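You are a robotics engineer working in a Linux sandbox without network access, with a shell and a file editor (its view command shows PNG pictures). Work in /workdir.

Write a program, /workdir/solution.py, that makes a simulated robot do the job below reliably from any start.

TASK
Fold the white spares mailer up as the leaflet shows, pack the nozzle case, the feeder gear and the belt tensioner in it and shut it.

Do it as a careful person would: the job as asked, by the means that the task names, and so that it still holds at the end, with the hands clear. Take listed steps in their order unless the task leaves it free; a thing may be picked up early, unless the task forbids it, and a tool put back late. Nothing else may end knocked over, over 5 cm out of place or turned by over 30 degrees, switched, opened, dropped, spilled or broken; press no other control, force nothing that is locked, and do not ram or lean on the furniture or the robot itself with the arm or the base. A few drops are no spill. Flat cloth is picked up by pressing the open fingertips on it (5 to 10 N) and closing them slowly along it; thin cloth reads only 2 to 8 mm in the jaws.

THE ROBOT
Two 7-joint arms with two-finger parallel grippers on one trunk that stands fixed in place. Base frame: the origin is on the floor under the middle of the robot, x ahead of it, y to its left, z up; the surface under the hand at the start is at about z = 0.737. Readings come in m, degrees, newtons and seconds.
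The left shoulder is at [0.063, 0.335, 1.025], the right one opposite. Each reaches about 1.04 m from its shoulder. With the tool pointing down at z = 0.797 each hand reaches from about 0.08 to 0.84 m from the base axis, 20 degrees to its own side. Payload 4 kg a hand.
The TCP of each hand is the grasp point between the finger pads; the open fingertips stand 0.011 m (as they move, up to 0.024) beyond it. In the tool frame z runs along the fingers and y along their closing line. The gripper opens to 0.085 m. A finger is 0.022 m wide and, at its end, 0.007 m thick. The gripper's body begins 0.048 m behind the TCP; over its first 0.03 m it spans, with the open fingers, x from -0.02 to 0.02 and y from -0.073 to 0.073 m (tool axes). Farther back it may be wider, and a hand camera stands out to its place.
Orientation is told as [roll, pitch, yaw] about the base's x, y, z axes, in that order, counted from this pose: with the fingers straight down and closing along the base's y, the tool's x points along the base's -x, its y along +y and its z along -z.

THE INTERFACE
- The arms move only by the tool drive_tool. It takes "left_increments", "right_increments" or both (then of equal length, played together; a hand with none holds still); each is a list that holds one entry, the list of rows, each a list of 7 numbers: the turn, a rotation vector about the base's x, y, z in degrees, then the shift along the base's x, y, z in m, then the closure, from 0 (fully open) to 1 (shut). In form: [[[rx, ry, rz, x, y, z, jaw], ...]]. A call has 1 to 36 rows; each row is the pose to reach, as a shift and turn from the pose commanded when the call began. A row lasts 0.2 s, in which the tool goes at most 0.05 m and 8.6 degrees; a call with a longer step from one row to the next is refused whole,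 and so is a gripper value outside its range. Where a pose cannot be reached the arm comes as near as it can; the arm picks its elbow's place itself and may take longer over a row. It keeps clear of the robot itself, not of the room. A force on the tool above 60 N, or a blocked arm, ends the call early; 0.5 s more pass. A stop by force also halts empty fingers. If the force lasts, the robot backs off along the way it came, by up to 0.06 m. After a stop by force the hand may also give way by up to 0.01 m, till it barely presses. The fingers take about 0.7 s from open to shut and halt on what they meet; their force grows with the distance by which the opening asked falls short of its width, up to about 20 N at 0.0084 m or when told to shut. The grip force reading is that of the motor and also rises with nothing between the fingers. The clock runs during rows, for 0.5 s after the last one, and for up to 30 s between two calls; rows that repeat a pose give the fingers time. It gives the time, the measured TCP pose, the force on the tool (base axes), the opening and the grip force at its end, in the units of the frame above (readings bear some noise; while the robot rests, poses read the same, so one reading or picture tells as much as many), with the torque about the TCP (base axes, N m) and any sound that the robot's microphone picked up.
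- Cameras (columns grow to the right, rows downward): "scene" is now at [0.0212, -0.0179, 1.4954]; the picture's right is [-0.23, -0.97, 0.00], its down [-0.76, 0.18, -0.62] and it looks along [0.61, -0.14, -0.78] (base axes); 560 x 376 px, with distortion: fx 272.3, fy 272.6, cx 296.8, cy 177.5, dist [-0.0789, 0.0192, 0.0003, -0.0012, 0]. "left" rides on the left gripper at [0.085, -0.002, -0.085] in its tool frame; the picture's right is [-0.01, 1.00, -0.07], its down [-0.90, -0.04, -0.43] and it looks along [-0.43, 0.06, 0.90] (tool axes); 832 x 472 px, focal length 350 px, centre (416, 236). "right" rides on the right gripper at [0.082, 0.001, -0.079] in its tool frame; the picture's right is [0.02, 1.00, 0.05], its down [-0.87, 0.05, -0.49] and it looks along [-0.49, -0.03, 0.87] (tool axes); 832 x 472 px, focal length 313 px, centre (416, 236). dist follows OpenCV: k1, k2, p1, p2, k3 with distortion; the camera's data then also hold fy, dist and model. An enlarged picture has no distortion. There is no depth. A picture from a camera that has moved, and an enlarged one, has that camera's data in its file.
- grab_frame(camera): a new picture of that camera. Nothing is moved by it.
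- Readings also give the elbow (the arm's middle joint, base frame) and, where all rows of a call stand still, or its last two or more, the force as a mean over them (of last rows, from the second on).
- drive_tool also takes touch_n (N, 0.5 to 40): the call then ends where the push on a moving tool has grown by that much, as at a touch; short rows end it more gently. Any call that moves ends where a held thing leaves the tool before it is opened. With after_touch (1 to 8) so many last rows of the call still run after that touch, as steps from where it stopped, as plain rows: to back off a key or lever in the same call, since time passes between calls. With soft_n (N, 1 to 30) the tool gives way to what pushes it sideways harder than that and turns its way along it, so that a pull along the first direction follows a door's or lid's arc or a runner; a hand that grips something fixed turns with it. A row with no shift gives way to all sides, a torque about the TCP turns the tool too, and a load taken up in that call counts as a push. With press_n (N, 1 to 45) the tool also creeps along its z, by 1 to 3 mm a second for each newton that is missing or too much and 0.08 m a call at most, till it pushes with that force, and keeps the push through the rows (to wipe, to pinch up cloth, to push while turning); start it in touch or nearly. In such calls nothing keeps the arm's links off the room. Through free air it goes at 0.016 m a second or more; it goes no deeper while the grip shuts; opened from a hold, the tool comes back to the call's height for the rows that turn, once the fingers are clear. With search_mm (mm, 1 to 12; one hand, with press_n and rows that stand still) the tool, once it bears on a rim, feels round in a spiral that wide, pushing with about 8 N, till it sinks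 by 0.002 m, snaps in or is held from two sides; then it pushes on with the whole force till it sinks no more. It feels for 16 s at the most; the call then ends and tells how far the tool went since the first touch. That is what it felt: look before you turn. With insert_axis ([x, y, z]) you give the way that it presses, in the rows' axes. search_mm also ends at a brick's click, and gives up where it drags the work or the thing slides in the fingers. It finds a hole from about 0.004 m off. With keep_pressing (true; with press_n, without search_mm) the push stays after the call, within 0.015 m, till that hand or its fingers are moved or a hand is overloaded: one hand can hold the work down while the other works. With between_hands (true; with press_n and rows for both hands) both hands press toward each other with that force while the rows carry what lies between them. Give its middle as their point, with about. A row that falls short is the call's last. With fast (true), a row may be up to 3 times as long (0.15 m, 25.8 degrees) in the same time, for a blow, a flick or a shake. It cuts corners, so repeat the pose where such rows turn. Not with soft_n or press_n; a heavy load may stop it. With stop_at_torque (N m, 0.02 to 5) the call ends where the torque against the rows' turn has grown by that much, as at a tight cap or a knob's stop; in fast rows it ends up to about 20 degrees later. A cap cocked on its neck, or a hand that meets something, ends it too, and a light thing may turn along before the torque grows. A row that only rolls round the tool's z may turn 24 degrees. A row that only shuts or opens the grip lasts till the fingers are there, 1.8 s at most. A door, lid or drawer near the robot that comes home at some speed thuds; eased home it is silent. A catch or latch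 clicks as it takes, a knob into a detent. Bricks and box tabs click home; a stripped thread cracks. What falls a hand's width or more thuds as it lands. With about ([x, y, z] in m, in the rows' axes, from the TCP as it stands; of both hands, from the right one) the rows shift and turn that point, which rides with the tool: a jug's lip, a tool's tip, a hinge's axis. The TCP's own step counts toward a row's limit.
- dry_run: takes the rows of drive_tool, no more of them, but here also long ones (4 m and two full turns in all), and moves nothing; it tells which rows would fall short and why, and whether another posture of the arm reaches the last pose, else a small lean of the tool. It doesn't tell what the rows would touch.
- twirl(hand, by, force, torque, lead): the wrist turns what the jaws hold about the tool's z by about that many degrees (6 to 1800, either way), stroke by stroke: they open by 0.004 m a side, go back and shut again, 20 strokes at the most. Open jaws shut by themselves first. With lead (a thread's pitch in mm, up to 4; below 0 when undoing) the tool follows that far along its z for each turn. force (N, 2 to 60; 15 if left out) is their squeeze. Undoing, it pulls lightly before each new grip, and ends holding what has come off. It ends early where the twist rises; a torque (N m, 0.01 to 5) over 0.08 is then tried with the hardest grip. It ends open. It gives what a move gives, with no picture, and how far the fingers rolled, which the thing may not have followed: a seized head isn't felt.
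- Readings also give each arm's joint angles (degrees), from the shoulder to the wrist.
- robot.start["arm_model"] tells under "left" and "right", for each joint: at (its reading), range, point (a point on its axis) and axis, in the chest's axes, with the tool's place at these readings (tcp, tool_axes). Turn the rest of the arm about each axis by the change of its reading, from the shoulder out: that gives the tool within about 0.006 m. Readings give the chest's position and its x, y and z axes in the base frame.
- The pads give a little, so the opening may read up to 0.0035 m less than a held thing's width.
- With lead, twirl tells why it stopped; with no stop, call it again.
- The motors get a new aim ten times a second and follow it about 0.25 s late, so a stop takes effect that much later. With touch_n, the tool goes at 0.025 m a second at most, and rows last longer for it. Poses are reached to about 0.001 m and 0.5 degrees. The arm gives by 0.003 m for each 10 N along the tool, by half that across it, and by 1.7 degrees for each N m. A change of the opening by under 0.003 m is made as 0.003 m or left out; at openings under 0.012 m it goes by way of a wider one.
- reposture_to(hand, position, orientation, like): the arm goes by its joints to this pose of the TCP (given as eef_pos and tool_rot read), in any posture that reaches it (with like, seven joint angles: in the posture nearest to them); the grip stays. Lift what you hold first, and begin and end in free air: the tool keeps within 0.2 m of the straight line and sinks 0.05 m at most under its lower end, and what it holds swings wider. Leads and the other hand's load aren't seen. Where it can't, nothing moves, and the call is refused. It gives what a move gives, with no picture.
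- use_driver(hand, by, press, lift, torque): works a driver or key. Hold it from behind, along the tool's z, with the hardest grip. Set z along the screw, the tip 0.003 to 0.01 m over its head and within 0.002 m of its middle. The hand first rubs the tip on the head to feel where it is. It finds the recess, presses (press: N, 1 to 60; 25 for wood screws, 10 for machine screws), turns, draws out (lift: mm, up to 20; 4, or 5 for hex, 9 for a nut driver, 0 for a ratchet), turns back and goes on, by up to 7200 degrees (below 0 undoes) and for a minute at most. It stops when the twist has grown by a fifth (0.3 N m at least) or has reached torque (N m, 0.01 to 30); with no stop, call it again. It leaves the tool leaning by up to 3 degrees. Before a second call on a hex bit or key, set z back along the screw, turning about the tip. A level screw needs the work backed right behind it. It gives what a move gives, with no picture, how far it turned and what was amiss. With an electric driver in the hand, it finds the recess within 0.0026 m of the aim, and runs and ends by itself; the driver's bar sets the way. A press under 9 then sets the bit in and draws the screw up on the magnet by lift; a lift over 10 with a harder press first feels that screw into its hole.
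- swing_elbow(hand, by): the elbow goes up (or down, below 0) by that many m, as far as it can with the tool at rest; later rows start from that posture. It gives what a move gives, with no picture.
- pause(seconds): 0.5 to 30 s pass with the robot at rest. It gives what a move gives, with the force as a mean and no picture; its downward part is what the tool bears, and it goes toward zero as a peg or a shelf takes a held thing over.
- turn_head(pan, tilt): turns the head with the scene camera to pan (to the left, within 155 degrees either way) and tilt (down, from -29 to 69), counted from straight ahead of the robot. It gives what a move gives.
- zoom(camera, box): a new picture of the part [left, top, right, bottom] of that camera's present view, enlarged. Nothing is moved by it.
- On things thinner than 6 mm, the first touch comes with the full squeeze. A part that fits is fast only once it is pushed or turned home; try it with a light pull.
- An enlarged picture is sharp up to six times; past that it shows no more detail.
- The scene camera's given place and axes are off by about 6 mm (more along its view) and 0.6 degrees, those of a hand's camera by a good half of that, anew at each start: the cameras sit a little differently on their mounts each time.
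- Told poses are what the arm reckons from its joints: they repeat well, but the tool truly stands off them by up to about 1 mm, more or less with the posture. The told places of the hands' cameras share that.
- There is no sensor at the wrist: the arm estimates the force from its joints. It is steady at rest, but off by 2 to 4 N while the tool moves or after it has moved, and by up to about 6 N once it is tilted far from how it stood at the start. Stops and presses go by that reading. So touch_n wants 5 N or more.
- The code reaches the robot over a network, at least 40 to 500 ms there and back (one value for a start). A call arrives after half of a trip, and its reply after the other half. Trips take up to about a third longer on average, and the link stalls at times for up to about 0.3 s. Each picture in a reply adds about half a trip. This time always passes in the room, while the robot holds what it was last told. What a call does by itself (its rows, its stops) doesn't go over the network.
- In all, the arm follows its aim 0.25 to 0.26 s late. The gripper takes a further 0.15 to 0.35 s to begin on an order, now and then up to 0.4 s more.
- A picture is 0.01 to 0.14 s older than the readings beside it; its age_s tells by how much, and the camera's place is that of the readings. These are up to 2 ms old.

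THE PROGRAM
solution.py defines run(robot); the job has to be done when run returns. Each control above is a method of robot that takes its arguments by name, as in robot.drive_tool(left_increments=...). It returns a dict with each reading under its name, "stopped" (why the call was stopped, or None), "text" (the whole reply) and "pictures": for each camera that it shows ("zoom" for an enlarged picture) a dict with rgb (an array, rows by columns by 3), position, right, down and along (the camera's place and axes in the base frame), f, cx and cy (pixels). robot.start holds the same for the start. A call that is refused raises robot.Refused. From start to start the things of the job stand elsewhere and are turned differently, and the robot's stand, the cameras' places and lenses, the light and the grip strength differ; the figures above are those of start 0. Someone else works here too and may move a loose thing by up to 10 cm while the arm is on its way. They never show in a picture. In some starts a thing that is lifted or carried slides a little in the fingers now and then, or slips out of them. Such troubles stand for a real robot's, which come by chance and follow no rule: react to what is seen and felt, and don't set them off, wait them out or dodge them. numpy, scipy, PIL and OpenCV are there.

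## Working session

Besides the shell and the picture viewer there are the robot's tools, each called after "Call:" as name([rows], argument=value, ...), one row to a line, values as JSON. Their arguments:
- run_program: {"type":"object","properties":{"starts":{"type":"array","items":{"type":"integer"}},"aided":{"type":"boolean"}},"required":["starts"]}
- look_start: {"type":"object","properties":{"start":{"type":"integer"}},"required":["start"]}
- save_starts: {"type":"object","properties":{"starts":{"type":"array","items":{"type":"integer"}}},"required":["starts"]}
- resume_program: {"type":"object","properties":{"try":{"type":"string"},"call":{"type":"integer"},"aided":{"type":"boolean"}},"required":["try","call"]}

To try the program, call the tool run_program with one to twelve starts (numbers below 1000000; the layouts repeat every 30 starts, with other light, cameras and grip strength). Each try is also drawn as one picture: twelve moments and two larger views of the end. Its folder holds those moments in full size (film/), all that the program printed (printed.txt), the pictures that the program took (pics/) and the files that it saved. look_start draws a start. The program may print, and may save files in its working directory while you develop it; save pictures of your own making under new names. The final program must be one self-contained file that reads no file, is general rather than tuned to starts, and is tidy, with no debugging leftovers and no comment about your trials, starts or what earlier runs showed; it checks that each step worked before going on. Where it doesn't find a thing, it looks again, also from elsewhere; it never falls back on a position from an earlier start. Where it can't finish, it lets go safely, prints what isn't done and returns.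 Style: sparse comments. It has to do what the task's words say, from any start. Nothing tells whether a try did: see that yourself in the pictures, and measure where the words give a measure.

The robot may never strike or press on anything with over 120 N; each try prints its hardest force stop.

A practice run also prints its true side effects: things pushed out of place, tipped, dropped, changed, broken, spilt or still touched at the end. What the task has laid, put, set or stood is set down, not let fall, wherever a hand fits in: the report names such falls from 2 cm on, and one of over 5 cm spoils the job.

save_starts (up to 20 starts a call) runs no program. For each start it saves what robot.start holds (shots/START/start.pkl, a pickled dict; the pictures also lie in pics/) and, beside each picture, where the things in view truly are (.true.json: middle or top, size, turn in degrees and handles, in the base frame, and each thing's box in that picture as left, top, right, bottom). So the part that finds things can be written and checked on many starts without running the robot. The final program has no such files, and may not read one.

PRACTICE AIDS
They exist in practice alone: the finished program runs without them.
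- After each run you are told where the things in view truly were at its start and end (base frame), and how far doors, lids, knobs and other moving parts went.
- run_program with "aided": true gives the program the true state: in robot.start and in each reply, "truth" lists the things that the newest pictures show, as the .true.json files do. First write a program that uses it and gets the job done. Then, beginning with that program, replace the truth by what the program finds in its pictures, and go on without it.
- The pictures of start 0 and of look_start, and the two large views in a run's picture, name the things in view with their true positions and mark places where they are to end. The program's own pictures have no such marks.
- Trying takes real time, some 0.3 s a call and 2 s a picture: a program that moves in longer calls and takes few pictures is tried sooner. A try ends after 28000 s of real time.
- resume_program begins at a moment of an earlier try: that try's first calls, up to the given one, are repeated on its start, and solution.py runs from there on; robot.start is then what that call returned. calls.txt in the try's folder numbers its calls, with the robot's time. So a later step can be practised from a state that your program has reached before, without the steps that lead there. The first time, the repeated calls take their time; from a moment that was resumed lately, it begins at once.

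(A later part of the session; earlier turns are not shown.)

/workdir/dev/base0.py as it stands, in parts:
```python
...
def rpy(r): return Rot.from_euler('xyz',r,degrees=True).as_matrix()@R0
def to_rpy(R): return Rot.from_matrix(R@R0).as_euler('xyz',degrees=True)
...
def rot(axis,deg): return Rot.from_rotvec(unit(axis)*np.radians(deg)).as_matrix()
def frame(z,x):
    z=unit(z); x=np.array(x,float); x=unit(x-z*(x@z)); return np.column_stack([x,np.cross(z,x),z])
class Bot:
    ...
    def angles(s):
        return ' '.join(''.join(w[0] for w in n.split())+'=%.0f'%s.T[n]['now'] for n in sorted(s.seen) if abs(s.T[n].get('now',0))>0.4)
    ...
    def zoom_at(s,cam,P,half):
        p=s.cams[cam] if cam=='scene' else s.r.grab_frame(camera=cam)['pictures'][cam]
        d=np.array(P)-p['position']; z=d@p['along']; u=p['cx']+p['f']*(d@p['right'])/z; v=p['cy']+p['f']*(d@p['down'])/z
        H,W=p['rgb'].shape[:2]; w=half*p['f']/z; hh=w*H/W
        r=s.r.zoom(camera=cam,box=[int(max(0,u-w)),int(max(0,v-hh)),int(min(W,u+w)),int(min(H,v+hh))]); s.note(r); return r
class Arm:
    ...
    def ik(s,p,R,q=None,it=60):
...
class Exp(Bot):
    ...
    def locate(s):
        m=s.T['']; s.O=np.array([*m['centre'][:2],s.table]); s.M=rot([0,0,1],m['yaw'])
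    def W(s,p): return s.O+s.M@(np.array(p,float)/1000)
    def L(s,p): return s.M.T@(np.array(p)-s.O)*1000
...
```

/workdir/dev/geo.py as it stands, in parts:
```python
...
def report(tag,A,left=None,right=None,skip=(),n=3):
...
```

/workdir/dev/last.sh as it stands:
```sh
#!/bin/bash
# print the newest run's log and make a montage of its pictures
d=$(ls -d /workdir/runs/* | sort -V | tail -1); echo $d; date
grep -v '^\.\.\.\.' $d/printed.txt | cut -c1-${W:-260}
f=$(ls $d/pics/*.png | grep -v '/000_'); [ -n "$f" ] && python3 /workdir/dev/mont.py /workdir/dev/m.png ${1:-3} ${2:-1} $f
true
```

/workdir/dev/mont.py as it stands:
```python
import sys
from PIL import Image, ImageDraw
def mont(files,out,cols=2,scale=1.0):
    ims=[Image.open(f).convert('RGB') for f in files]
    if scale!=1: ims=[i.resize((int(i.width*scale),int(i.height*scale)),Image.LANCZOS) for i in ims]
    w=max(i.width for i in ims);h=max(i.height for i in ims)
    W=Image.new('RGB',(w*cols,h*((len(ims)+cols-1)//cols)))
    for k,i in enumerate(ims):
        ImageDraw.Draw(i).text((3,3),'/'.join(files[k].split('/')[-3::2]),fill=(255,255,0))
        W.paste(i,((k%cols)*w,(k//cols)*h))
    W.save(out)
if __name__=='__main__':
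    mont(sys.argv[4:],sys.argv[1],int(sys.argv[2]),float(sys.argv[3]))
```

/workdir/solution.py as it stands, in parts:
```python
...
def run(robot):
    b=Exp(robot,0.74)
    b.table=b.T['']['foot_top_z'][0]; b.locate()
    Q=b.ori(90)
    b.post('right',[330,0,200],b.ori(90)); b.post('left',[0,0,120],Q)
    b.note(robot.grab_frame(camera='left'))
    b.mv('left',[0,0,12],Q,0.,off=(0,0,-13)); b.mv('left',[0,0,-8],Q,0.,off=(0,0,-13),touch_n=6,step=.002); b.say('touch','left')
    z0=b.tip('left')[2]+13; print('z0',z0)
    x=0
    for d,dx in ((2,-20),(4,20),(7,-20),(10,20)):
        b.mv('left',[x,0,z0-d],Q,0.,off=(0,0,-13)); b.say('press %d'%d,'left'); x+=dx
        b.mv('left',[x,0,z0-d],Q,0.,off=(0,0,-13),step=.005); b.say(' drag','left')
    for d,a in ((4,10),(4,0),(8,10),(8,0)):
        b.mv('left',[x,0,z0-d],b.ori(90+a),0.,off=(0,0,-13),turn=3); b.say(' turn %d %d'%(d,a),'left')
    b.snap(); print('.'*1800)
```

Call:
run_program(starts=[21], aided=true)

```text
start 21: the program ran to its end; ended at 36 s after 19 calls; force stops 0; side effects: spares is still touched; picture: runs/017_start21/film.png
truly, at the start (base frame, m): white spares mailer middle [0.596, -0.07, 0.743], turned -84.0 degrees; nozzle case middle [0.775, 0.205, 0.75], turned 95.0 degrees; white spares mailer inside top [0.6, -0.069, 0.745], turned -84.0 degrees; feeder gear middle [0.678, -0.369, 0.751], turned 49.0 degrees; belt tensioner middle [0.565, -0.376, 0.75], turned 6.0 degrees; white spares mailer left wall top middle [0.578, 0.095, 0.743], turned to -0.0 degrees (shut 90.0, open 0.0); white spares mailer left outer wall middle [0.582, 0.058, 0.743], turned to -0.0 degrees (shut 90.0, open 0.0); white spares mailer left inner wall middle [0.574, 0.132, 0.743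], turned to -0.0 degrees (shut 90.0, open 0.0); white spares mailer left front ear middle [0.5, 0.033, 0.743], turned to -0.0 degrees (shut 90.0, open 0.0); white spares mailer left back ear middle [0.668, 0.052, 0.743], turned to 0.0 degrees (shut 90.0, open 0.0); white spares mailer front wall middle [0.511, -0.079, 0.743], turned to -0.0 degrees (shut 90.0, open 0.0); white spares mailer back wall middle [0.682, -0.06, 0.743], turned to -0.0 degrees (shut 90.0, open 0.0); white spares mailer left lid wing middle [0.753, 0.056, 0.743], turned to 0.0 degrees (shut 90.0, open 0.0); white spares mailer lid middle [0.765, -0.051, 0.743], turned to -0.0 degrees (shut 90.0, open 0.0); white spares mailer right front ear middle [0.524, -0.191, 0.743], turned to -0.0 degrees (shut 90.0, open 0.0); white spares mailer right outer wall middle [0.61, -0.197, 0.743], turned to -0.0 degrees (shut 90.0, open 0.0)
truly, at the end (base frame, m): white spares mailer middle [0.596, -0.07, 0.743], turned -83.0 degrees; white spares mailer inside top [0.6, -0.07, 0.745], turned -83.0 degrees; feeder gear middle [0.678, -0.369, 0.751], turned 49.0 degrees; belt tensioner middle [0.565, -0.376, 0.75], turned 6.0 degrees; white spares mailer back wall middle [0.681, -0.06, 0.744], turned to 0.0 degrees (shut 90.0, open 0.0); white spares mailer front wall middle [0.511, -0.081, 0.744], turned to 0.0 degrees (shut 90.0, open 0.0); white spares mailer right outer wall middle [0.612, -0.197, 0.744], turned to 0.0 degrees (shut 90.0, open 0.0); white spares mailer left outer wall middle [0.58, 0.057, 0.744], turned to 0.0 degrees (shut 90.0, open 0.0); white spares mailer right back ear middle [0.694, -0.172, 0.744], turned to 0.0 degrees (shut 90.0, open 0.0); white spares mailer left back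 ear middle [0.666, 0.052, 0.744], turned to 0.0 degrees (shut 90.0, open 0.0); white spares mailer right front ear middle [0.526, -0.193, 0.744], turned to 0.0 degrees (shut 90.0, open 0.0); white spares mailer left front ear middle [0.498, 0.031, 0.744], turned to 0.0 degrees (shut 90.0, open 0.0); white spares mailer right wall top middle [0.616, -0.235, 0.744], turned to 0.0 degrees (shut 90.0, open 0.0); white spares mailer left wall top middle [0.575, 0.094, 0.744], turned to 0.0 degrees (shut 90.0, open 0.0); white spares mailer lid middle [0.765, -0.049, 0.744], turned to -0.0 degrees (shut 90.0, open 0.0); white spares mailer right lid wing middle [0.778, -0.156, 0.744], turned to 0.0 degrees (shut 90.0, open 0.0)
truly, parts that move: white spares mailer left wall top turns from 90 (shut) to 0 (open) degrees: -0 at the start, -0 to -0 on the way, 0 at the end; white spares mailer left outer wall turns from 90 (shut) to 0 (open) degrees: -0 at the start, -0 to -0 on the way, 0 at the end; white spares mailer left inner wall turns from 90 (shut) to 0 (open) degrees: -0 at the start, -0 to -0 on the way, -0 at the end; white spares mailer left front ear turns from 90 (shut) to 0 (open) degrees: -0 at the start, -0 to -0 on the way, 0 at the end; white spares mailer left back ear turns from 90 (shut) to 0 (open) degrees: 0 at the start, 0 to 0 on the way, 0 at the end; white spares mailer front wall turns from 90 (shut) to 0 (open) degrees: -0 at the start, -0 to -0 on the way, 0 at the end; white spares mailer back wall turns from 90 (shut) to 0 (open) degrees: -0 at the start, -0 to -0 on the way, 0 at the end; white spares mailer left lid wing turns from 90 (shut) to 0 (open) degrees: 0 at the start, 0 to 0 on the way, 0 at the end
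3  -0.2 -10.2] F [ 2.6 -1.8  7.2] | -12,0,1 y-84 t0 
 drag t=26 l [ -2.2   1.8 -10. ] F [-1.1 -0.6  6.2] | 1,2,1 y-84 t0 
press 7 t=27 l [ -1.3   1.8 -10.4] F [-2.1 -2.5 10.5] | 1,2,1 y-84 t0 
 drag t=28 l [-16.3   0.5 -10.6] F [ 6.1 -1.4  8.6] | -10,0,1 y-84 t0 
press 10 t=29 l [-16.2   0.4 -10.9] F [ 4.6 -3.1 12.5] | -10,0,1 y-84 t0 
 drag t=31 l [ -3.9   2.9 -10.9] F [-4.6 -0.9 12.4] | -2,3,1 y-84 t0 
 turn 4 10 t=32 l [ -1.4   2.2 -10.1] F [-1.   1.3  6.5] | 0,0,1 y-83 t0 
 turn 4 0 t=33 l [ 0.6  0.3 -9.9] F [ 0.2 -1.   6. ] | 0,0,1 y-83 t0 
 turn 8 10 t=35 l [ -0.3   3.3 -10.3] F [-1.5  0.9 10.8] | 0,0,1 y-83 t0 
 turn 8 0 t=36 l [  1.2   1.6 -10.3] F [ 0.6 -0.8 12.2] | 0,0,1 y-83 t0 
.....................................................................................................................................................................................................................................................................................................................................................................................................................................................................................................................................................................................................................................................................................................................................................................................................................................................................................................................................................................................................................................................................................................................................................................................................................................................................................................................................................................................................................................................................................................................................................................................................................................................................................................................................................................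...................................................................................................
```

```bash
cd /workdir && dev/last.sh
```

```text
/workdir/runs/017_start21
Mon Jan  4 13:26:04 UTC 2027
post right [-7. 40. -0. 64.  0. 77. 13.] 0.0 [-7.4, 39.8, -0.7, 63.6, 0.3, 76.6, 12.7]
post left [ 37.  58.   1.  41.  -1.  81. -42.] 0.0 [37.1, 58.4, 2.0, 40.6, -1.8, 81.0, -41.8]
touch t=21 l [ 0.   0.3 -9.9] F [ 0.7 -0.3  2.8] | 0,0,1 y-84 t0 
z0 3.1000365540810755
press 2 t=22 l [ 0.2  0.4 -9.9] F [1.2 0.9 4.4] | 0,0,1 y-84 t0 
 drag t=24 l [-19.3  -0.2 -10.1] F [3.4 0.4 3.6] | -12,0,1 y-84 t0 
press 4 t=24 l [-19.3  -0.2 -10.2] F [ 2.6 -1.8  7.2] | -12,0,1 y-84 t0 
 drag t=26 l [ -2.2   1.8 -10. ] F [-1.1 -0.6  6.2] | 1,2,1 y-84 t0 
press 7 t=27 l [ -1.3   1.8 -10.4] F [-2.1 -2.5 10.5] | 1,2,1 y-84 t0 
 drag t=28 l [-16.3   0.5 -10.6] F [ 6.1 -1.4  8.6] | -10,0,1 y-84 t0 
press 10 t=29 l [-16.2   0.4 -10.9] F [ 4.6 -3.1 12.5] | -10,0,1 y-84 t0 
 drag t=31 l [ -3.9   2.9 -10.9] F [-4.6 -0.9 12.4] | -2,3,1 y-84 t0 
 turn 4 10 t=32 l [ -1.4   2.2 -10.1] F [-1.   1.3  6.5] | 0,0,1 y-83 t0 
 turn 4 0 t=33 l [ 0.6  0.3 -9.9] F [ 0.2 -1.   6. ] | 0,0,1 y-83 t0 
 turn 8 10 t=35 l [ -0.3   3.3 -10.3] F [-1.5  0.9 10.8] | 0,0,1 y-83 t0 
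 turn 8 0 t=36 l [  1.2   1.6 -10.3] F [ 0.6 -0.8 12.2] | 0,0,1 y-83 t0 
```

```bash
cd /workdir
cat > dev/base1.py <<'E'
def tipz(w): return 24-56.89+np.sqrt(57.15**2-(w/2-5.48)**2)
def att(lx,ly,cam):
    c=np.radians(cam); return Rot.from_rotvec(np.radians([-ly,lx,0.])).as_matrix()@frame([0,0,-1],[np.cos(c),np.sin(c),0])
def mirror(v,s):
    v=np.array(v,float)
    if s<0: v[0]*=-1; v[3]*=-1; v[5]=180-v[5]
    return v
def cs(a): return np.cos(np.radians(a)),np.sin(np.radians(a))
NAME={1:'right',-1:'left'}; R,L=1,-1
KEYS=('x','y','z','lx','ly','cam','w')
class Rig:
    def __init__(s,robot,table=None):
        s.r=robot; s.last=dict(robot.start); s.T={}; s.table=table; s.cmd={}; s.w={}; s.seen=[]
        s.note(robot.start)
        for h in(R,L):
            s.sync(h); s.w[h]=min(85,s.last[NAME[h]+'_width']*1000)
            if s.w[h]<4 or s.last[NAME[h]+'_grasp_force']>10: s.w[h]=0
        if 'arm_model' in robot.start: s.arm={h:Arm(robot.start,NAME[h]) for h in(R,L)}
        s.cams=robot.start.get('pictures') or {}
        if '' not in s.T or 'scene' not in s.cams: r=robot.grab_frame(camera='scene'); s.note(r); s.cams=r['pictures']
        if table is None: s.table=s.T['']['foot_top_z'][0]
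        s.locate()
    note=Bot.note; angles=Bot.angles; zoom_at=Bot.zoom_at; locate=Exp.locate; W=Exp.W; L=Exp.L
    def take(s,r): s.last.update(r); s.note(r); return r
    def sync(s,h): s.cmd[h]=(np.array(s.last[NAME[h]+'_eef_pos']),rpy(s.last[NAME[h]+'_tool_rot']))
    def world(s,h,v):
        v=mirror(v,h); Q=s.M@att(*v[3:6]); return s.W(v[:3])-Q[:,2]*tipz(v[6])/1000,Q
    def at(s,h,real=False):
        p,Q=(np.array(s.last[NAME[h]+'_eef_pos']),rpy(s.last[NAME[h]+'_tool_rot'])) if real else s.cmd[h]
        t=s.L(p+Q[:,2]*tipz(s.w[h])/1000); Q=s.M.T@Q; u=-Q[:,2]
        l=u[:2]/max(np.hypot(*u[:2]),1e-9)*np.degrees(np.arccos(np.clip(u[2],-1,1))); x=Rot.from_rotvec(np.radians([l[1],-l[0],0])).apply(Q[:,0])
        v=mirror([*t,*l,np.degrees(np.arctan2(x[1],x[0])),s.w[h]],h); v[5]=(v[5]+56)%360-56; return v
    def move(s,ways,speed=40,turn=8,**kw):
        cur={h:s.at(h) for h in ways}; rows={h:[] for h in ways}
        for i in range(len(next(iter(ways.values())))):
            k=1; tg={}
            for h in ways:
                w=ways[h][i]; t=cur[h].copy()
                if isinstance(w,dict):
                    for n,x in w.items(): t[KEYS.index(n)]=x
                else: t[:len(w)]=w
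                tg[h]=t; d=t-cur[h]
                k=max(k,np.linalg.norm(d[:3])/speed,(np.hypot(*d[3:5])+abs(d[5]))/turn)
            k=int(np.ceil(k))
            for h in ways: rows[h]+=list(np.linspace(cur[h],tg[h],k+1)[1:]); cur[h]=tg[h]
        for a in range(0,len(rows[h]),36):
            args={}
            for h in ways:
                p0,Q0=s.cmd[h]; out=[]
                for v in rows[h][a:a+36]:
                    p,Q=s.world(h,v); out.append([*map(float,Rot.from_matrix(Q@Q0.T).as_rotvec(degrees=True)),*map(float,p-p0),float(np.clip(1-v[6]/85,0,1))])
                args[NAME[h]+'_increments']=[out]; s.cmd[h]=(p,Q); s.w[h]=v[6]
            r=s.take(s.r.drive_tool(**args,**kw))
            extra=[x for x in r['text'].split('\n') if x and not x.startswith(('time_s','left_','right_','chest','head','left joints','right joints')) and 'as was asked' not in x]
            if extra: print('   !',*[x[:200] for x in extra])
            if r['stopped'] or 'press_n' in kw:
                for h in ways: s.sync(h)
                if r['stopped']: break
        return r
    def go(s,h,*ways,**kw):
        d={k:kw.pop(k) for k in KEYS if k in kw}
        return s.move({h:list(ways)+([d] if d or not ways else [])},**kw)
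    def wait(s,t): s.take(s.r.pause(seconds=t))
    def post(s,h,v):
        p,Q=s.world(h,[*v,s.w[h]]); q,e=s.arm[h].ik(p,Q)
        s.take(s.r.reposture_to(hand=NAME[h],position=list(map(float,p)),orientation=list(map(float,to_rpy(Q))),like=list(map(float,q)))); s.cmd[h]=(p,Q)
    def say(s,tag,h):
        l=s.last; m=s.T['']; f=lambda v,n=0:','.join('%.*f'%(n,x) for x in v)
        print(tag,'t%.0f'%l['time_s'],NAME[h][0],f(s.at(h,True)[:3]),'w%.0f'%(l[NAME[h]+'_width']*1000),'F',f(s.M.T@l[NAME[h]+'_contact_force']),'|',f(s.L(m['centre'])),'y%d t%d'%(m['yaw'],m['tilt']),s.angles())
    def snap(s,half=0.25,z=60,x=0,y=20): s.zoom_at('scene',s.W([x,y,z]),half)
    def eye(s,h): s.note(s.r.grab_frame(camera=NAME[h]))
E
cat >> dev/geo.py <<'E'
exec(open('/workdir/dev/base1.py').read())
def hv(v,s): v=mirror(v,s); return (v[:3],att(*v[3:6]),v[6])
def rep(tag,A,r=None,l=None,**k): report(tag,A,left=None if l is None else hv(l,-1),right=None if r is None else hv(r,1),**k)
E
cat > dev/c1.py <<'E'
from geo import *
def P(a,r=55):
    c,s=cs(a); return [55,-51.5-r*c-5*s,1.5+r*s-4*c,0,-np.interp(a,[90,180],[50,25]),180,0]
for a in(0,90,143): rep('fw%d'%a,dict(fw=a-3),P(a),[35,15,3,0,10,90,85],skip=('base','fw'))
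def P(a,r=55):
    c,s=cs(a); return [55,-51.5-r*c-5*s,1.5+r*s-4*c,0,-np.interp(a,[90,180],[50,25]),90,0]
for a in(0,90,143): rep('fw%d'%a,dict(fw=a-3),P(a),[35,15,3,0,10,90,85],skip=('base','fw'))
def P(a,r=185):
    c,s=cs(a); return [55,51.5+r*c+8*s,max(10,1.5+r*s-14*c),60,0,180,0]
for a in(10,50,90,105): rep('bw%d'%a,dict(fw=83,bw=a),P(a),[30,0,3,0,-20,270,85],skip=('base','tuck'))
for a in(90,120,140): rep('bw%d'%a,dict(fw=83,bw=a),P(a),[152,0,8,30,0,0,85],skip=('base','tuck','low'))
for e in(0,45,90,120,150):
  c,s=cs(e)
  for o in([50,0,180],[45,-20,160],[30,-30,90],[10,-25,270],[30,-30,200]):
    rep('be%d %s'%(e,o),dict(fw=83,bw=83,rbe=e),[90+34*c+10*s,55-34*s+10*c,25,*o,0],skip=('rbe',))
E
cd dev && python3 c1.py
```

```text
fw0 | L j4 66 j6 63 j7 -26: foll-/low 5, foll-/base 5, foll-/table 8 | R j4 134 j6 -22 j7 26: foll-/table -8, foll-/fw -2, foll-/rfe 22 | LR 80 fing+/fing-
fw90 | L j4 66 j6 63 j7 -26: foll-/low 5, foll-/base 5, foll-/table 8 | R j4 132 j6 -19 j7 41: foll+/fw -2, fing+/rfe 22, fing+/row 38 | LR 46 link+/fing-
fw143 | L j4 66 j6 63 j7 -26: foll-/low 5, foll-/base 5, link+/fw 5 | R j4 119 j6 -3 j7 39: foll+/fw 6, fing+/rfe 22, fing+/row 26 | LR 13 link+/foll+
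fw0 | L j4 66 j6 63 j7 -26: foll-/low 5, foll-/base 5, foll-/table 8 | R j4 134 j6 -25 j7 -50: foll+/table -6, foll+/fw -4, foll+/rfe 18 | LR 77 fing+/fing+
fw90 | L j4 66 j6 63 j7 -26: foll-/low 5, foll-/base 5, foll-/table 8 | R j4 132 j6 -21 j7 -33: foll+/fw -2, foll+/rfe 20, fing-/row 37 | LR 45 link+/fing+
fw143 | L j4 66 j6 63 j7 -26: foll-/low 5, foll-/base 5, link+/fw 5 | R j4 119 j6 -3 j7 -36: foll+/fw 6, fing+/rfe 21, foll+/base 25 | LR 11 link+/fing-
bw10 | L j4 102 j6 18 j7 111: foll+/base 3, body/fw 4, foll+/table 6 | R j4 28 j6 73 j7 107: foll+/tuck -8, foll-/lid -5, link-/rlw 0 | LR 133 box/link-
bw50 | L j4 102 j6 18 j7 111: foll+/base 3, body/fw 4, foll+/table 6 | R j4 56 j6 66 j7 110: foll-/tuck -5, foll-/lid 0, foll-/rlw 8 | LR 119 body/link-
bw90 | L j4 102 j6 18 j7 111: foll+/base 3, body/fw 4, foll+/table 6 | R j4 87 j6 58 j7 123: foll-/tuck -2, fing-/lid 5, foll-/rlw 22 | LR 51 body/fing-
bw105 | L j4 102 j6 18 j7 111: box/lid 2, foll+/base 3, body/fw 4 | R j4 98 j6 56 j7 130: foll-/tuck -8, fing+/lid 7, foll-/rlw 24 | LR 43 wrist/fing+
bw90 | L j4 101 j6 34 j7 -57: fing-/lwt -1, fing+/lbe 4, fing-/lfe 5 | R j4 87 j6 58 j7 123: foll-/tuck -2, fing-/lid 5, foll-/rlw 22 | LR 215 box/fing+
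bw120 | L j4 101 j6 34 j7 -57: fing-/lwt -1, fing+/lbe 4, fing-/lfe 5 | R j4 107 j6 54 j7 140: foll-/tuck -6, fing+/lid 9, foll+/rlw 25 | LR 206 box/fing+
bw140 | L j4 101 j6 34 j7 -57: fing-/lwt -1, fing+/lbe 4, fing-/lfe 5 | R j4 118 j6 52 j7 155: foll-/tuck -2, fing+/lid 8, foll+/rlw 23 | LR 187 box/fing+
be0 [50, 0, 180] | R j4 86 j6 46 j7 125: foll-/rbe -5, fing-/row 11, cam/rlw 11
be0 [45, -20, 160] | R j4 107 j6 4 j7 79: foll-/rbe -2, fing-/row 10, cam/rlw 12
be0 [30, -30, 90] | R j4 119 j6 -18 j7 -16: foll-/rbe -7, fing+/row 10, foll-/rlw 11
be0 [10, -25, 270] | R j4 111 j6 0 j7 133: foll+/rbe -7, box/rlw -1, link+/lid 11
be0 [30, -30, 200] | R j4 119 j6 -21 j7 77: foll+/rbe -6, link+/rlw -1, fing-/row 15
be45 [50, 0, 180] | R j4 92 j6 42 j7 127: foll-/rbe -2, cam/rlw 9, fing+/row 11
be45 [45, -20, 160] | R j4 113 j6 0 j7 72: foll-/rbe -5, fing+/row 10, fing-/table 16
be45 [30, -30, 90] | R j4 124 j6 -23 j7 -19: foll-/rbe -8, fing-/row 10, fing+/table 17
be45 [10, -25, 270] | R j4 115 j6 -2 j7 132: foll+/rbe -6, fing+/row 13, foll+/bw 17
be45 [30, -30, 200] | R j4 124 j6 -26 j7 77: foll-/rbe -4, fing+/row 12, link-/rfe 18
be90 [50, 0, 180] | R j4 96 j6 37 j7 128: foll-/rbe 5, fing+/row 10, fing+/table 17
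be90 [45, -20, 160] | R j4 116 j6 -4 j7 63: foll-/rbe 1, link-/rfe 7, fing+/row 10
be90 [30, -30, 90] | R j4 126 j6 -27 j7 -22: foll-/rbe 0, fing+/row 11, fing+/base 13
be90 [10, -25, 270] | R j4 117 j6 -3 j7 129: foll+/rbe -8, fing+/row 13, fing+/base 13
be90 [30, -30, 200] | R j4 126 j6 -29 j7 76: link-/rfe -4, foll+/rbe 1, fing+/row 12
be120 [50, 0, 180] | R j4 96 j6 35 j7 126: foll+/rbe 1, body/rlw 4, fing+/base 10
be120 [45, -20, 160] | R j4 116 j6 -6 j7 58: link-/rfe 1, foll+/rbe 5, fing+/base 10
be120 [30, -30, 90] | R j4 125 j6 -28 j7 -24: foll-/rbe 2, cam/rlw 8, fing+/base 10
be120 [10, -25, 270] | R j4 115 j6 -2 j7 127: foll+/rbe -3, fing+/base 13, fing+/row 13
be120 [30, -30, 200] | R j4 126 j6 -30 j7 74: link-/rfe -10, foll+/rbe 2, fing+/row 12
be150 [50, 0, 180] | R j4 94 j6 35 j7 124: body/rlw -8, foll+/rbe -2, foll+/bw -1
be150 [45, -20, 160] | R j4 114 j6 -7 j7 56: link-/rfe 1, foll+/rbe 1, fing+/base 9
be150 [30, -30, 90] | R j4 123 j6 -27 j7 -26: cam/rlw -2, foll-/rbe 3, fing+/bw 10
be150 [10, -25, 270] | R j4 112 j6 0 j7 124: foll+/rbe -0, fing+/bw 10, fing+/base 12
be150 [30, -30, 200] | R j4 123 j6 -28 j7 73: link-/rfe -10, foll+/rbe 3, body/fw 6
```

```bash
cd /workdir && cat >> dev/base1.py <<'E'
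def shift(b,hands,x,y,yaw,n=12):
    d=b.L([x,y,b.table]); a=(yaw-b.T['']['yaw']+180)%360-180; W={}
    for h in hands:
        v=mirror(b.at(h),h); W[h]=[]
        for t in np.linspace(0,1,n+1)[1:]:
            Q=rot([0,0,1],a*t); W[h].append(mirror([*(Q@v[:3]+d*t),*(Q[:2,:2]@v[3:5]),v[5]+a*t,v[6]],h))
    b.move(W); b.locate()
E
cat > dev/e13.py <<'E'
def run(robot):
    b=Rig(robot,0.742)
    b.post(R,[200,-60,150,0,0,90]); b.post(L,[200,60,150,0,0,90])
    b.move({R:[[146,-66,40,0,0,90,0],dict(z=8)],L:[[146,66,40,0,0,90,0],dict(z=8)]})
    b.move({R:[dict(z=0)],L:[dict(z=0)]},speed=3)
    shift(b,(R,L),.52,0,-90); b.say('moved',R); print(b.O)
    b.move({R:[dict(z=60),[150,-130,60,0,-30,90]],L:[dict(z=60),[35,15,40,0,10,90,85]]})
    b.eye(L); b.locate()
    b.go(L,dict(z=10),dict(z=-10),speed=10); b.say('hold',L)
    def P(a,r=57):
        c,s=cs(a); return [55,-51.5-r*c-5*s,1.5+r*s-4*c,0,-np.interp(a,[90,180],[48,25]),90,0]
    b.go(R,[55,-140,30,0,-48,90],dict(z=-22),dict(y=-108)); b.say('under',R)
    b.go(R,*[P(a) for a in np.linspace(0,146,20)]); b.wait(6); b.say('fw',R); b.snap()
    b.go(R,*[P(a) for a in np.linspace(146,60,8)],[230,-60,60,30,-20,150]); b.say('back',R)
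    b.go(L,dict(z=110),[40,-55,110,0,0,180,50]); b.eye(L); b.locate()
    b.go(L,dict(z=35)); b.go(L,dict(w=0)); b.say('pinch',L)
    def T(a): c,s=cs(a); return [40,-51.5-34*s,1.5+34*c+a/5,0,-a,180,0]
    b.go(L,T(10),T(20),T(30)); b.say('tilt',L); b.snap(); b.say('tilt',L)
    for n in('lid','right lid wing'): print(n,b.L(b.T[n]['centre']))
    print('.'*1800)
E
cat > dev/mk.sh <<'E'
#!/bin/bash
cd /workdir; cat dev/base0.py dev/base1.py dev/$1.py > solution.py
E
chmod +x dev/mk.sh; dev/mk.sh e13; sed -i "s/print('.'\*1800)/print(' '*1800)/" solution.py
```

```text
(no output)
```

Call:
run_program(starts=[21], aided=true)

```text
start 21: the program crashed; ended at 54 s after 19 calls; force stops 0; side effects: spares front is still touched; picture: runs/018_start21/film.png
truly, at the start (base frame, m): white spares mailer middle [0.596, -0.07, 0.743], turned -84.0 degrees; nozzle case middle [0.775, 0.205, 0.75], turned 95.0 degrees; white spares mailer inside top [0.6, -0.069, 0.745], turned -84.0 degrees; feeder gear middle [0.678, -0.369, 0.751], turned 49.0 degrees; belt tensioner middle [0.565, -0.376, 0.75], turned 6.0 degrees; white spares mailer left wall top middle [0.578, 0.095, 0.743], turned to -0.0 degrees (shut 90.0, open 0.0); white spares mailer left outer wall middle [0.582, 0.058, 0.743], turned to -0.0 degrees (shut 90.0, open 0.0); white spares mailer left inner wall middle [0.574, 0.132, 0.743], turned to -0.0 degrees (shut 90.0, open 0.0); white spares mailer left front ear middle [0.5, 0.033, 0.743], turned to -0.0 degrees (shut 90.0, open 0.0); white spares mailer left back ear middle [0.668, 0.052, 0.743], turned to 0.0 degrees (shut 90.0, open 0.0); white spares mailer front wall middle [0.511, -0.079, 0.743], turned to -0.0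 degrees (shut 90.0, open 0.0); white spares mailer back wall middle [0.682, -0.06, 0.743], turned to -0.0 degrees (shut 90.0, open 0.0); white spares mailer left lid wing middle [0.753, 0.056, 0.743], turned to 0.0 degrees (shut 90.0, open 0.0); white spares mailer lid middle [0.765, -0.051, 0.743], turned to -0.0 degrees (shut 90.0, open 0.0); white spares mailer right front ear middle [0.524, -0.191, 0.743], turned to -0.0 degrees (shut 90.0, open 0.0); white spares mailer right outer wall middle [0.61, -0.197, 0.743], turned to -0.0 degrees (shut 90.0, open 0.0)
truly, at the end (base frame, m): white spares mailer middle [0.53, -0.002, 0.748], turned -87.0 degrees; nozzle case middle [0.775, 0.205, 0.75], turned 95.0 degrees; white spares mailer inside top [0.534, -0.001, 0.75], turned -87.0 degrees; feeder gear middle [0.678, -0.369, 0.751], turned 49.0 degrees; belt tensioner middle [0.565, -0.376, 0.75], turned 6.0 degrees; white spares mailer front wall middle [0.462, -0.006, 0.779], turned to 59.2 degrees (shut 90.0, open 0.0); white spares mailer left front ear middle [0.456, 0.107, 0.778], turned to -0.8 degrees (shut 90.0, open 0.0); white spares mailer right inner wall middle [0.541, -0.204, 0.748], turned to -0.0 degrees (shut 90.0, open 0.0); white spares mailer right wall top middle [0.539, -0.167, 0.748], turned to -0.0 degrees (shut 90.0, open 0.0); white spares mailer left outer wall middle [0.523, 0.126, 0.749], turned to 0.0 degrees (shut 90.0, open 0.0); white spares mailer right front ear middle [0.468, -0.118, 0.777], turned to -0.8 degrees (shut 90.0, open 0.0); white spares mailer right outer wall middle [0.537, -0.129, 0.748], turned to 0.1 degrees (shut 90.0, open 0.0); white spares mailer left wall top middle [0.521, 0.164, 0.749], turned to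 0.0 degrees (shut 90.0, open 0.0); white spares mailer back wall middle [0.616, 0.003, 0.747], turned to -0.2 degrees (shut 90.0, open 0.0); white spares mailer left back ear middle [0.608, 0.116, 0.747], turned to 0.0 degrees (shut 90.0, open 0.0); white spares mailer left inner wall middle [0.519, 0.201, 0.749], turned to 0.0 degrees (shut 90.0, open 0.0)
truly, parts that move: white spares mailer left wall top turns from 90 (shut) to 0 (open) degrees: -0 at the start, -0 to -0 on the way, 0 at the end; white spares mailer left outer wall turns from 90 (shut) to 0 (open) degrees: -0 at the start, -0 to -0 on the way, 0 at the end; white spares mailer left inner wall turns from 90 (shut) to 0 (open) degrees: -0 at the start, -0 to -0 on the way, 0 at the end; white spares mailer left front ear turns from 90 (shut) to 0 (open) degrees: -0 at the start, -8.6 to -0 on the way, -0.8 at the end; white spares mailer left back ear turns from 90 (shut) to 0 (open) degrees: 0 at the start, 0 to 0 on the way, 0 at the end; white spares mailer front wall turns from 90 (shut) to 0 (open) degrees: -0 at the start, -0.2 to 139.2 on the way, 59.2 at the end; white spares mailer back wall turns from 90 (shut) to 0 (open) degrees: -0 at the start, -0.2 to 0.1 on the way, -0.2 at the end; white spares mailer left lid wing turns from 90 (shut) to 0 (open) degrees: 0 at the start, 0 to 0 on the way, 0 at the end
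moved t23 r 144,-79,0 w0 F -0,-0,0 | 0,0,2 y-88 t0 rfe=-3
[0.528 0.    0.742]
hold t27 l 34,16,4 w86 F -6,-10,28 | 0,0,1 y-87 t0 rfe=-1
under t30 r 55,-109,-22 w0 F -4,-6,-1 | 0,1,1 y-87 t0 fw=2 rfe=-1
fw t41 r 55,-8,39 w0 F -3,-7,3 | 1,3,1 y-87 t0 fw=139 lfe=-9 rfe=-9
back t46 r 230,-60,60 w0 F 1,-1,-0 | 1,3,1 y-87 t0 fw=81 lfe=-1 rfe=-1
pinch t52 l 41,-57,35 w3 F 1,-1,1 | -0,-6,2 y-87 t0 fw=90 lfe=-1 rfe=-1
tilt t54 l 40,-68,37 w3 F 1,0,1 | 1,-0,6 y-87 t1 fw=59 lfe=-1 rfe=-1
tilt t54 l 40,-68,37 w3 F 1,0,1 | 1,-0,6 y-87 t1 fw=59 lfe=-1 rfe=-1
lid [ -1.08918279 170.29038047   2.        ]
Traceback (most recent call last):
  File "solution.py", line 228, in run
    for n in('lid','right lid wing'): print(n,b.L(b.T[n]['centre']))
                                                  ~~~^^^
KeyError: 'right lid wing'
```

```bash
cd /workdir && sed -i "s/grep -v '^\\\\.\\\\.\\\\.\\\\.'/grep -v -E '^(\\\\.\\\\.\\\\.\\\\.|          )'/; s#pics/\*.png#pics/*\${P:-zoom}.png#" dev/last.sh && dev/last.sh
```

```text
/workdir/runs/018_start21
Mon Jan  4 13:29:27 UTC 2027
moved t23 r 144,-79,0 w0 F -0,-0,0 | 0,0,2 y-88 t0 rfe=-3
[0.528 0.    0.742]
hold t27 l 34,16,4 w86 F -6,-10,28 | 0,0,1 y-87 t0 rfe=-1
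under t30 r 55,-109,-22 w0 F -4,-6,-1 | 0,1,1 y-87 t0 fw=2 rfe=-1
fw t41 r 55,-8,39 w0 F -3,-7,3 | 1,3,1 y-87 t0 fw=139 lfe=-9 rfe=-9
back t46 r 230,-60,60 w0 F 1,-1,-0 | 1,3,1 y-87 t0 fw=81 lfe=-1 rfe=-1
pinch t52 l 41,-57,35 w3 F 1,-1,1 | -0,-6,2 y-87 t0 fw=90 lfe=-1 rfe=-1
tilt t54 l 40,-68,37 w3 F 1,0,1 | 1,-0,6 y-87 t1 fw=59 lfe=-1 rfe=-1
tilt t54 l 40,-68,37 w3 F 1,0,1 | 1,-0,6 y-87 t1 fw=59 lfe=-1 rfe=-1
lid [ -1.08918279 170.29038047   2.        ]
Traceback (most recent call last):
  File "solution.py", line 228, in run
    for n in('lid','right lid wing'): print(n,b.L(b.T[n]['centre']))
KeyError: 'right lid wing'
```

View /workdir/dev/m.png

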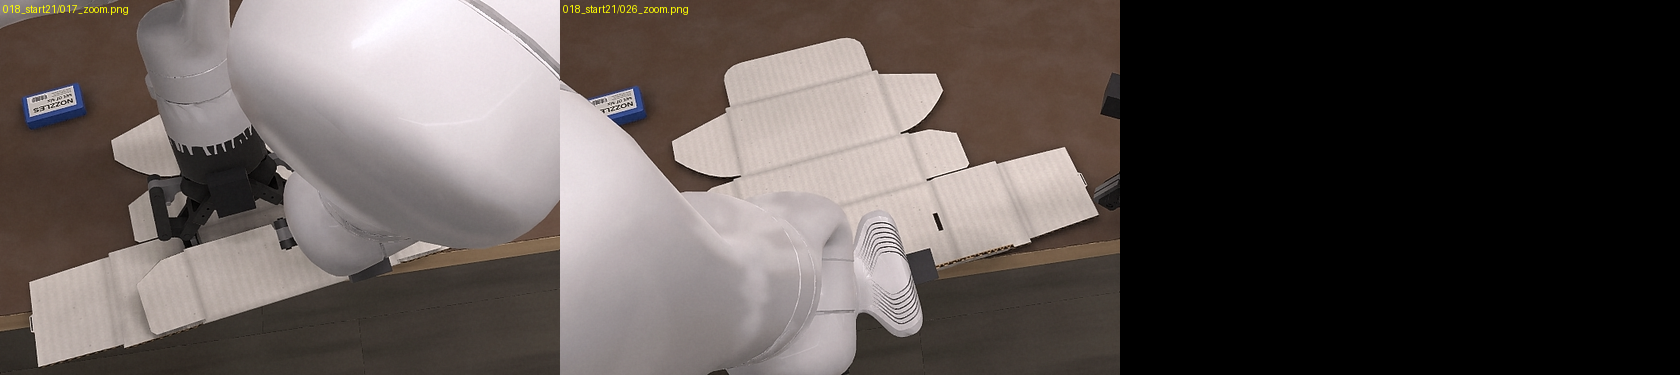

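```bash
cd /workdir
cut -c1-60 runs/018_start21/calls.txt | tail -8; cat > dev/e14.py <<'E'
def run(robot):
    b=Rig(robot,0.742)
    v=b.at(L); print(v)
    b.go(L,dict(z=95,lx=13),speed=15); b.say('lift',L)
    def P(a,r=187):
        c,s=cs(a); return [55,51.5+r*c+14*s,max(14,1.5+r*s-22*c),60,0,180,0]
    b.go(R,[150,235,120,60,0,180],[120,235,14]); b.eye(R); b.say('near',R); print({n:np.round(b.L(b.T[n]['centre'])) for n in b.seen if 'lid' in n or 'tuck' in n})
    b.go(R,P(0)); b.go(L,dict(z=v[2]+3,lx=3),speed=15); b.say('down',L); b.go(L,w=50); b.go(L,z=110); b.say('free',L); b.snap()
    b.go(L,[30,-30,110,0,-18,270,85],[30,0,25]); b.go(L,z=-8,speed=8); b.say('hold',L); b.locate()
    for a in(10,20,30,45,60,80,100):
        b.go(R,P(a-8),P(a),speed=20); b.say('bw%d'%a,R)
    b.snap(); b.say('',R)
    b.go(R,P(80),P(60)); b.say('60',R)
    print(' '*1800)
E
dev/mk.sh e14
```

```text
12 41.0 s zoom
13 46.2 s drive_tool
14 49.9 s drive_tool
15 50.0 s grab_frame
16 51.0 s drive_tool
17 52.2 s drive_tool
18 54.0 s drive_tool
19 54.1 s zoom
```

Call:
resume_program(try="018_start21", call=17, aided=true)

```text
start 21: the program ran to its end; ended at 78 s after 20 calls; force stops 0; side effects: spares is still touched; spares flap is still touched; picture: runs/019_start21/film.png
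truly, at the start (base frame, m): white spares mailer middle [0.596, -0.07, 0.743], turned -84.0 degrees; nozzle case middle [0.775, 0.205, 0.75], turned 95.0 degrees; white spares mailer inside top [0.6, -0.069, 0.745], turned -84.0 degrees; feeder gear middle [0.678, -0.369, 0.751], turned 49.0 degrees; belt tensioner middle [0.565, -0.376, 0.75], turned 6.0 degrees; white spares mailer left wall top middle [0.578, 0.095, 0.743], turned to -0.0 degrees (shut 90.0, open 0.0); white spares mailer left outer wall middle [0.582, 0.058, 0.743], turned to -0.0 degrees (shut 90.0, open 0.0); white spares mailer left inner wall middle [0.574, 0.132, 0.743], turned to -0.0 degrees (shut 90.0, open 0.0); white spares mailer left front ear middle [0.5, 0.033, 0.743], turned to -0.0 degrees (shut 90.0, open 0.0); white spares mailer left back ear middle [0.668, 0.052, 0.743], turned to 0.0 degrees (shut 90.0, open 0.0); white spares mailer front wall middle [0.511, -0.079, 0.743], turned to -0.0 degrees (shut 90.0, open 0.0); white spares mailer back wall middle [0.682, -0.06, 0.743], turned to -0.0 degrees (shut 90.0, open 0.0); white spares mailer left lid wing middle [0.753, 0.056, 0.743], turned to 0.0 degrees (shut 90.0, open 0.0); white spares mailer lid middle [0.765, -0.051, 0.743], turned to -0.0 degrees (shut 90.0, open 0.0); white spares mailer right front ear middle [0.524, -0.191, 0.743], turned to -0.0 degrees (shut 90.0, open 0.0); white spares mailer right outer wall middle [0.61, -0.197, 0.743], turned to -0.0 degrees (shut 90.0, open 0.0)
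truly, at the end (base frame, m): white spares mailer middle [0.526, -0.003, 0.743], turned -87.0 degrees; nozzle case middle [0.775, 0.205, 0.75], turned 95.0 degrees; white spares mailer inside top [0.53, -0.003, 0.745], turned -87.0 degrees; feeder gear middle [0.678, -0.369, 0.751], turned 49.0 degrees; belt tensioner middle [0.565, -0.376, 0.75], turned 6.0 degrees; white spares mailer front wall middle [0.469, -0.006, 0.777], turned to 80.8 degrees (shut 90.0, open 0.0); white spares mailer tuck flap middle [0.669, 0.006, 0.921], turned to -0.0 degrees (shut 90.0, open 0.0); white spares mailer back wall middle [0.595, 0.001, 0.773], turned to 59.4 degrees (shut 90.0, open 0.0); white spares mailer right lid wing middle [0.638, -0.104, 0.848], turned to 4.5 degrees (shut 90.0, open 0.0); white spares mailer left outer wall middle [0.518, 0.125, 0.744], turned to 0.2 degrees (shut 90.0, open 0.0); white spares mailer left front ear middle [0.462, 0.106, 0.776], turned to -0.8 degrees (shut 90.0, open 0.0); white spares mailer lid middle [0.634, 0.004, 0.848], turned to 5.0 degrees (shut 90.0, open 0.0); white spares mailer left back ear middle [0.587, 0.114, 0.772], turned to 0.1 degrees (shut 90.0, open 0.0); white spares mailer left wall top middle [0.516, 0.163, 0.744], turned to 0.6 degrees (shut 90.0, open 0.0); white spares mailer right front ear middle [0.476, -0.119, 0.776], turned to -0.8 degrees (shut 90.0, open 0.0); white spares mailer right outer wall middle [0.534, -0.131, 0.744], turned to 0.2 degrees (shut 90.0, open 0.0)
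truly, parts that move: white spares mailer left wall top turns from 90 (shut) to 0 (open) degrees: -0 at the start, -0 to 0.6 on the way, 0.6 at the end; white spares mailer left outer wall turns from 90 (shut) to 0 (open) degrees: -0 at the start, -0 to 0.6 on the way, 0.2 at the end; white spares mailer left inner wall turns from 90 (shut) to 0 (open) degrees: -0 at the start, -0 to 0.6 on the way, 0.6 at the end; white spares mailer left front ear turns from 90 (shut) to 0 (open) degrees: -0 at the start, -8.6 to -0 on the way, -0.8 at the end; white spares mailer left back ear turns from 90 (shut) to 0 (open) degrees: 0 at the start, 0 to 0.1 on the way, 0.1 at the end; white spares mailer front wall turns from 90 (shut) to 0 (open) degrees: -0 at the start, -0.2 to 139.2 on the way, 80.8 at the end; white spares mailer back wall turns from 90 (shut) to 0 (open) degrees: -0 at the start, -0 to 80.8 on the way, 59.4 at the end; white spares mailer left lid wing turns from 90 (shut) to 0 (open) degrees: 0 at the start, 0 to 1.3 on the way, 1.1 at the end
w=9 fw=81 lfe=-1 lwt=1 l=4 rfe=-1 rlw=11
bw30 t71 r 55,221,78 w0 F 4,4,0 | 0,0,8 y-87 t16 bw=13 fw=81 lfe=-1 lwt=1 l=8 rfe=-1 rlw=16
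bw45 t72 r 55,192,119 w0 F 5,3,-2 | 0,0,9 y-87 t17 bw=17 fw=81 lfe=-1 lwt=1 l=10 rfe=-1 rlw=4
bw60 t74 r 55,157,153 w0 F 5,2,-2 | -0,-1,9 y-87 t17 bw=33 fw=81 lfe=-1 lwt=1 l=10 rfe=-1 rlw=4
bw80 t75 r 55,98,183 w0 F 4,3,-2 | 0,0,8 y-87 t17 bw=56 fw=81 lfe=-1 lwt=1 l=10 rfe=-1 rlw=4
bw100 t76 r 55,32,190 w0 F 4,2,-1 | 0,0,8 y-87 t15 bw=80 fw=81 lfe=-1 llw=1 lwt=1 l=9 rfe=-1 rlw=4
 t76 r 55,32,190 w0 F 4,2,-1 | 0,0,7 y-87 t15 bw=81 fw=81 lfe=-1 llw=1 lwt=1 l=9 rfe=-1 rlw=4
60 t78 r 55,156,153 w0 F 5,3,-0 | 0,1,1 y-87 t0 bw=60 fw=81 lfe=-1 lwt=1 l=5 rfe=-1 rlw=4
```

```bash
cd /workdir && dev/last.sh 2
```

```text
/workdir/runs/019_start21
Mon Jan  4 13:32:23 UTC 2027
[ 40.65381165 -51.19601368  35.40352262   0.19964951  -0.10069772 179.79982547   0.        ]
lift t54 l 41,-52,95 w3 F 1,-1,1 | 8,-0,62 y-87 t16 fw=80 lfe=-1 rfe=-1
near t57 r 120,235,15 w0 F 5,2,0 | 9,-1,62 y-87 t16 fw=80 lfe=-1 rfe=-1
{'right lid wing': array([120., 166.,  57.]), 'tuck flap': array([ 18., 246.,  21.]), 'lid': array([ 15., 166.,  34.])}
down t60 l 41,-52,38 w3 F 0,1,1 | 1,-2,18 y-87 t13 bw=2 fw=102 lfe=-1 rfe=-1 rlw=4
free t62 l 41,-52,110 w50 F 0,-1,2 | 2,2,9 y-87 t16 bw=2 fw=81 lfe=-1 llw=1 low=0 lwt=1 rfe=-1 rlw=3
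hold t68 l 26,0,7 w87 F 0,-5,26 | 2,1,7 y-87 t12 bw=6 fw=81 lfe=-1 lwt=1 l=2 rfe=-1 rlw=7
bw10 t69 r 54,237,15 w0 F 5,2,-2 | 0,0,6 y-87 t12 bw=6 fw=81 lfe=-1 lwt=1 l=3 rfe=-1 rlw=9
bw20 t70 r 54,232,45 w0 F 5,3,-1 | 0,0,8 y-87 t16 bw=9 fw=81 lfe=-1 lwt=1 l=4 rfe=-1 rlw=11
bw30 t71 r 55,221,78 w0 F 4,4,0 | 0,0,8 y-87 t16 bw=13 fw=81 lfe=-1 lwt=1 l=8 rfe=-1 rlw=16
bw45 t72 r 55,192,119 w0 F 5,3,-2 | 0,0,9 y-87 t17 bw=17 fw=81 lfe=-1 lwt=1 l=10 rfe=-1 rlw=4
bw60 t74 r 55,157,153 w0 F 5,2,-2 | -0,-1,9 y-87 t17 bw=33 fw=81 lfe=-1 lwt=1 l=10 rfe=-1 rlw=4
bw80 t75 r 55,98,183 w0 F 4,3,-2 | 0,0,8 y-87 t17 bw=56 fw=81 lfe=-1 lwt=1 l=10 rfe=-1 rlw=4
bw100 t76 r 55,32,190 w0 F 4,2,-1 | 0,0,8 y-87 t15 bw=80 fw=81 lfe=-1 llw=1 lwt=1 l=9 rfe=-1 rlw=4
 t76 r 55,32,190 w0 F 4,2,-1 | 0,0,7 y-87 t15 bw=81 fw=81 lfe=-1 llw=1 lwt=1 l=9 rfe=-1 rlw=4
60 t78 r 55,156,153 w0 F 5,3,-0 | 0,1,1 y-87 t0 bw=60 fw=81 lfe=-1 lwt=1 l=5 rfe=-1 rlw=4
```

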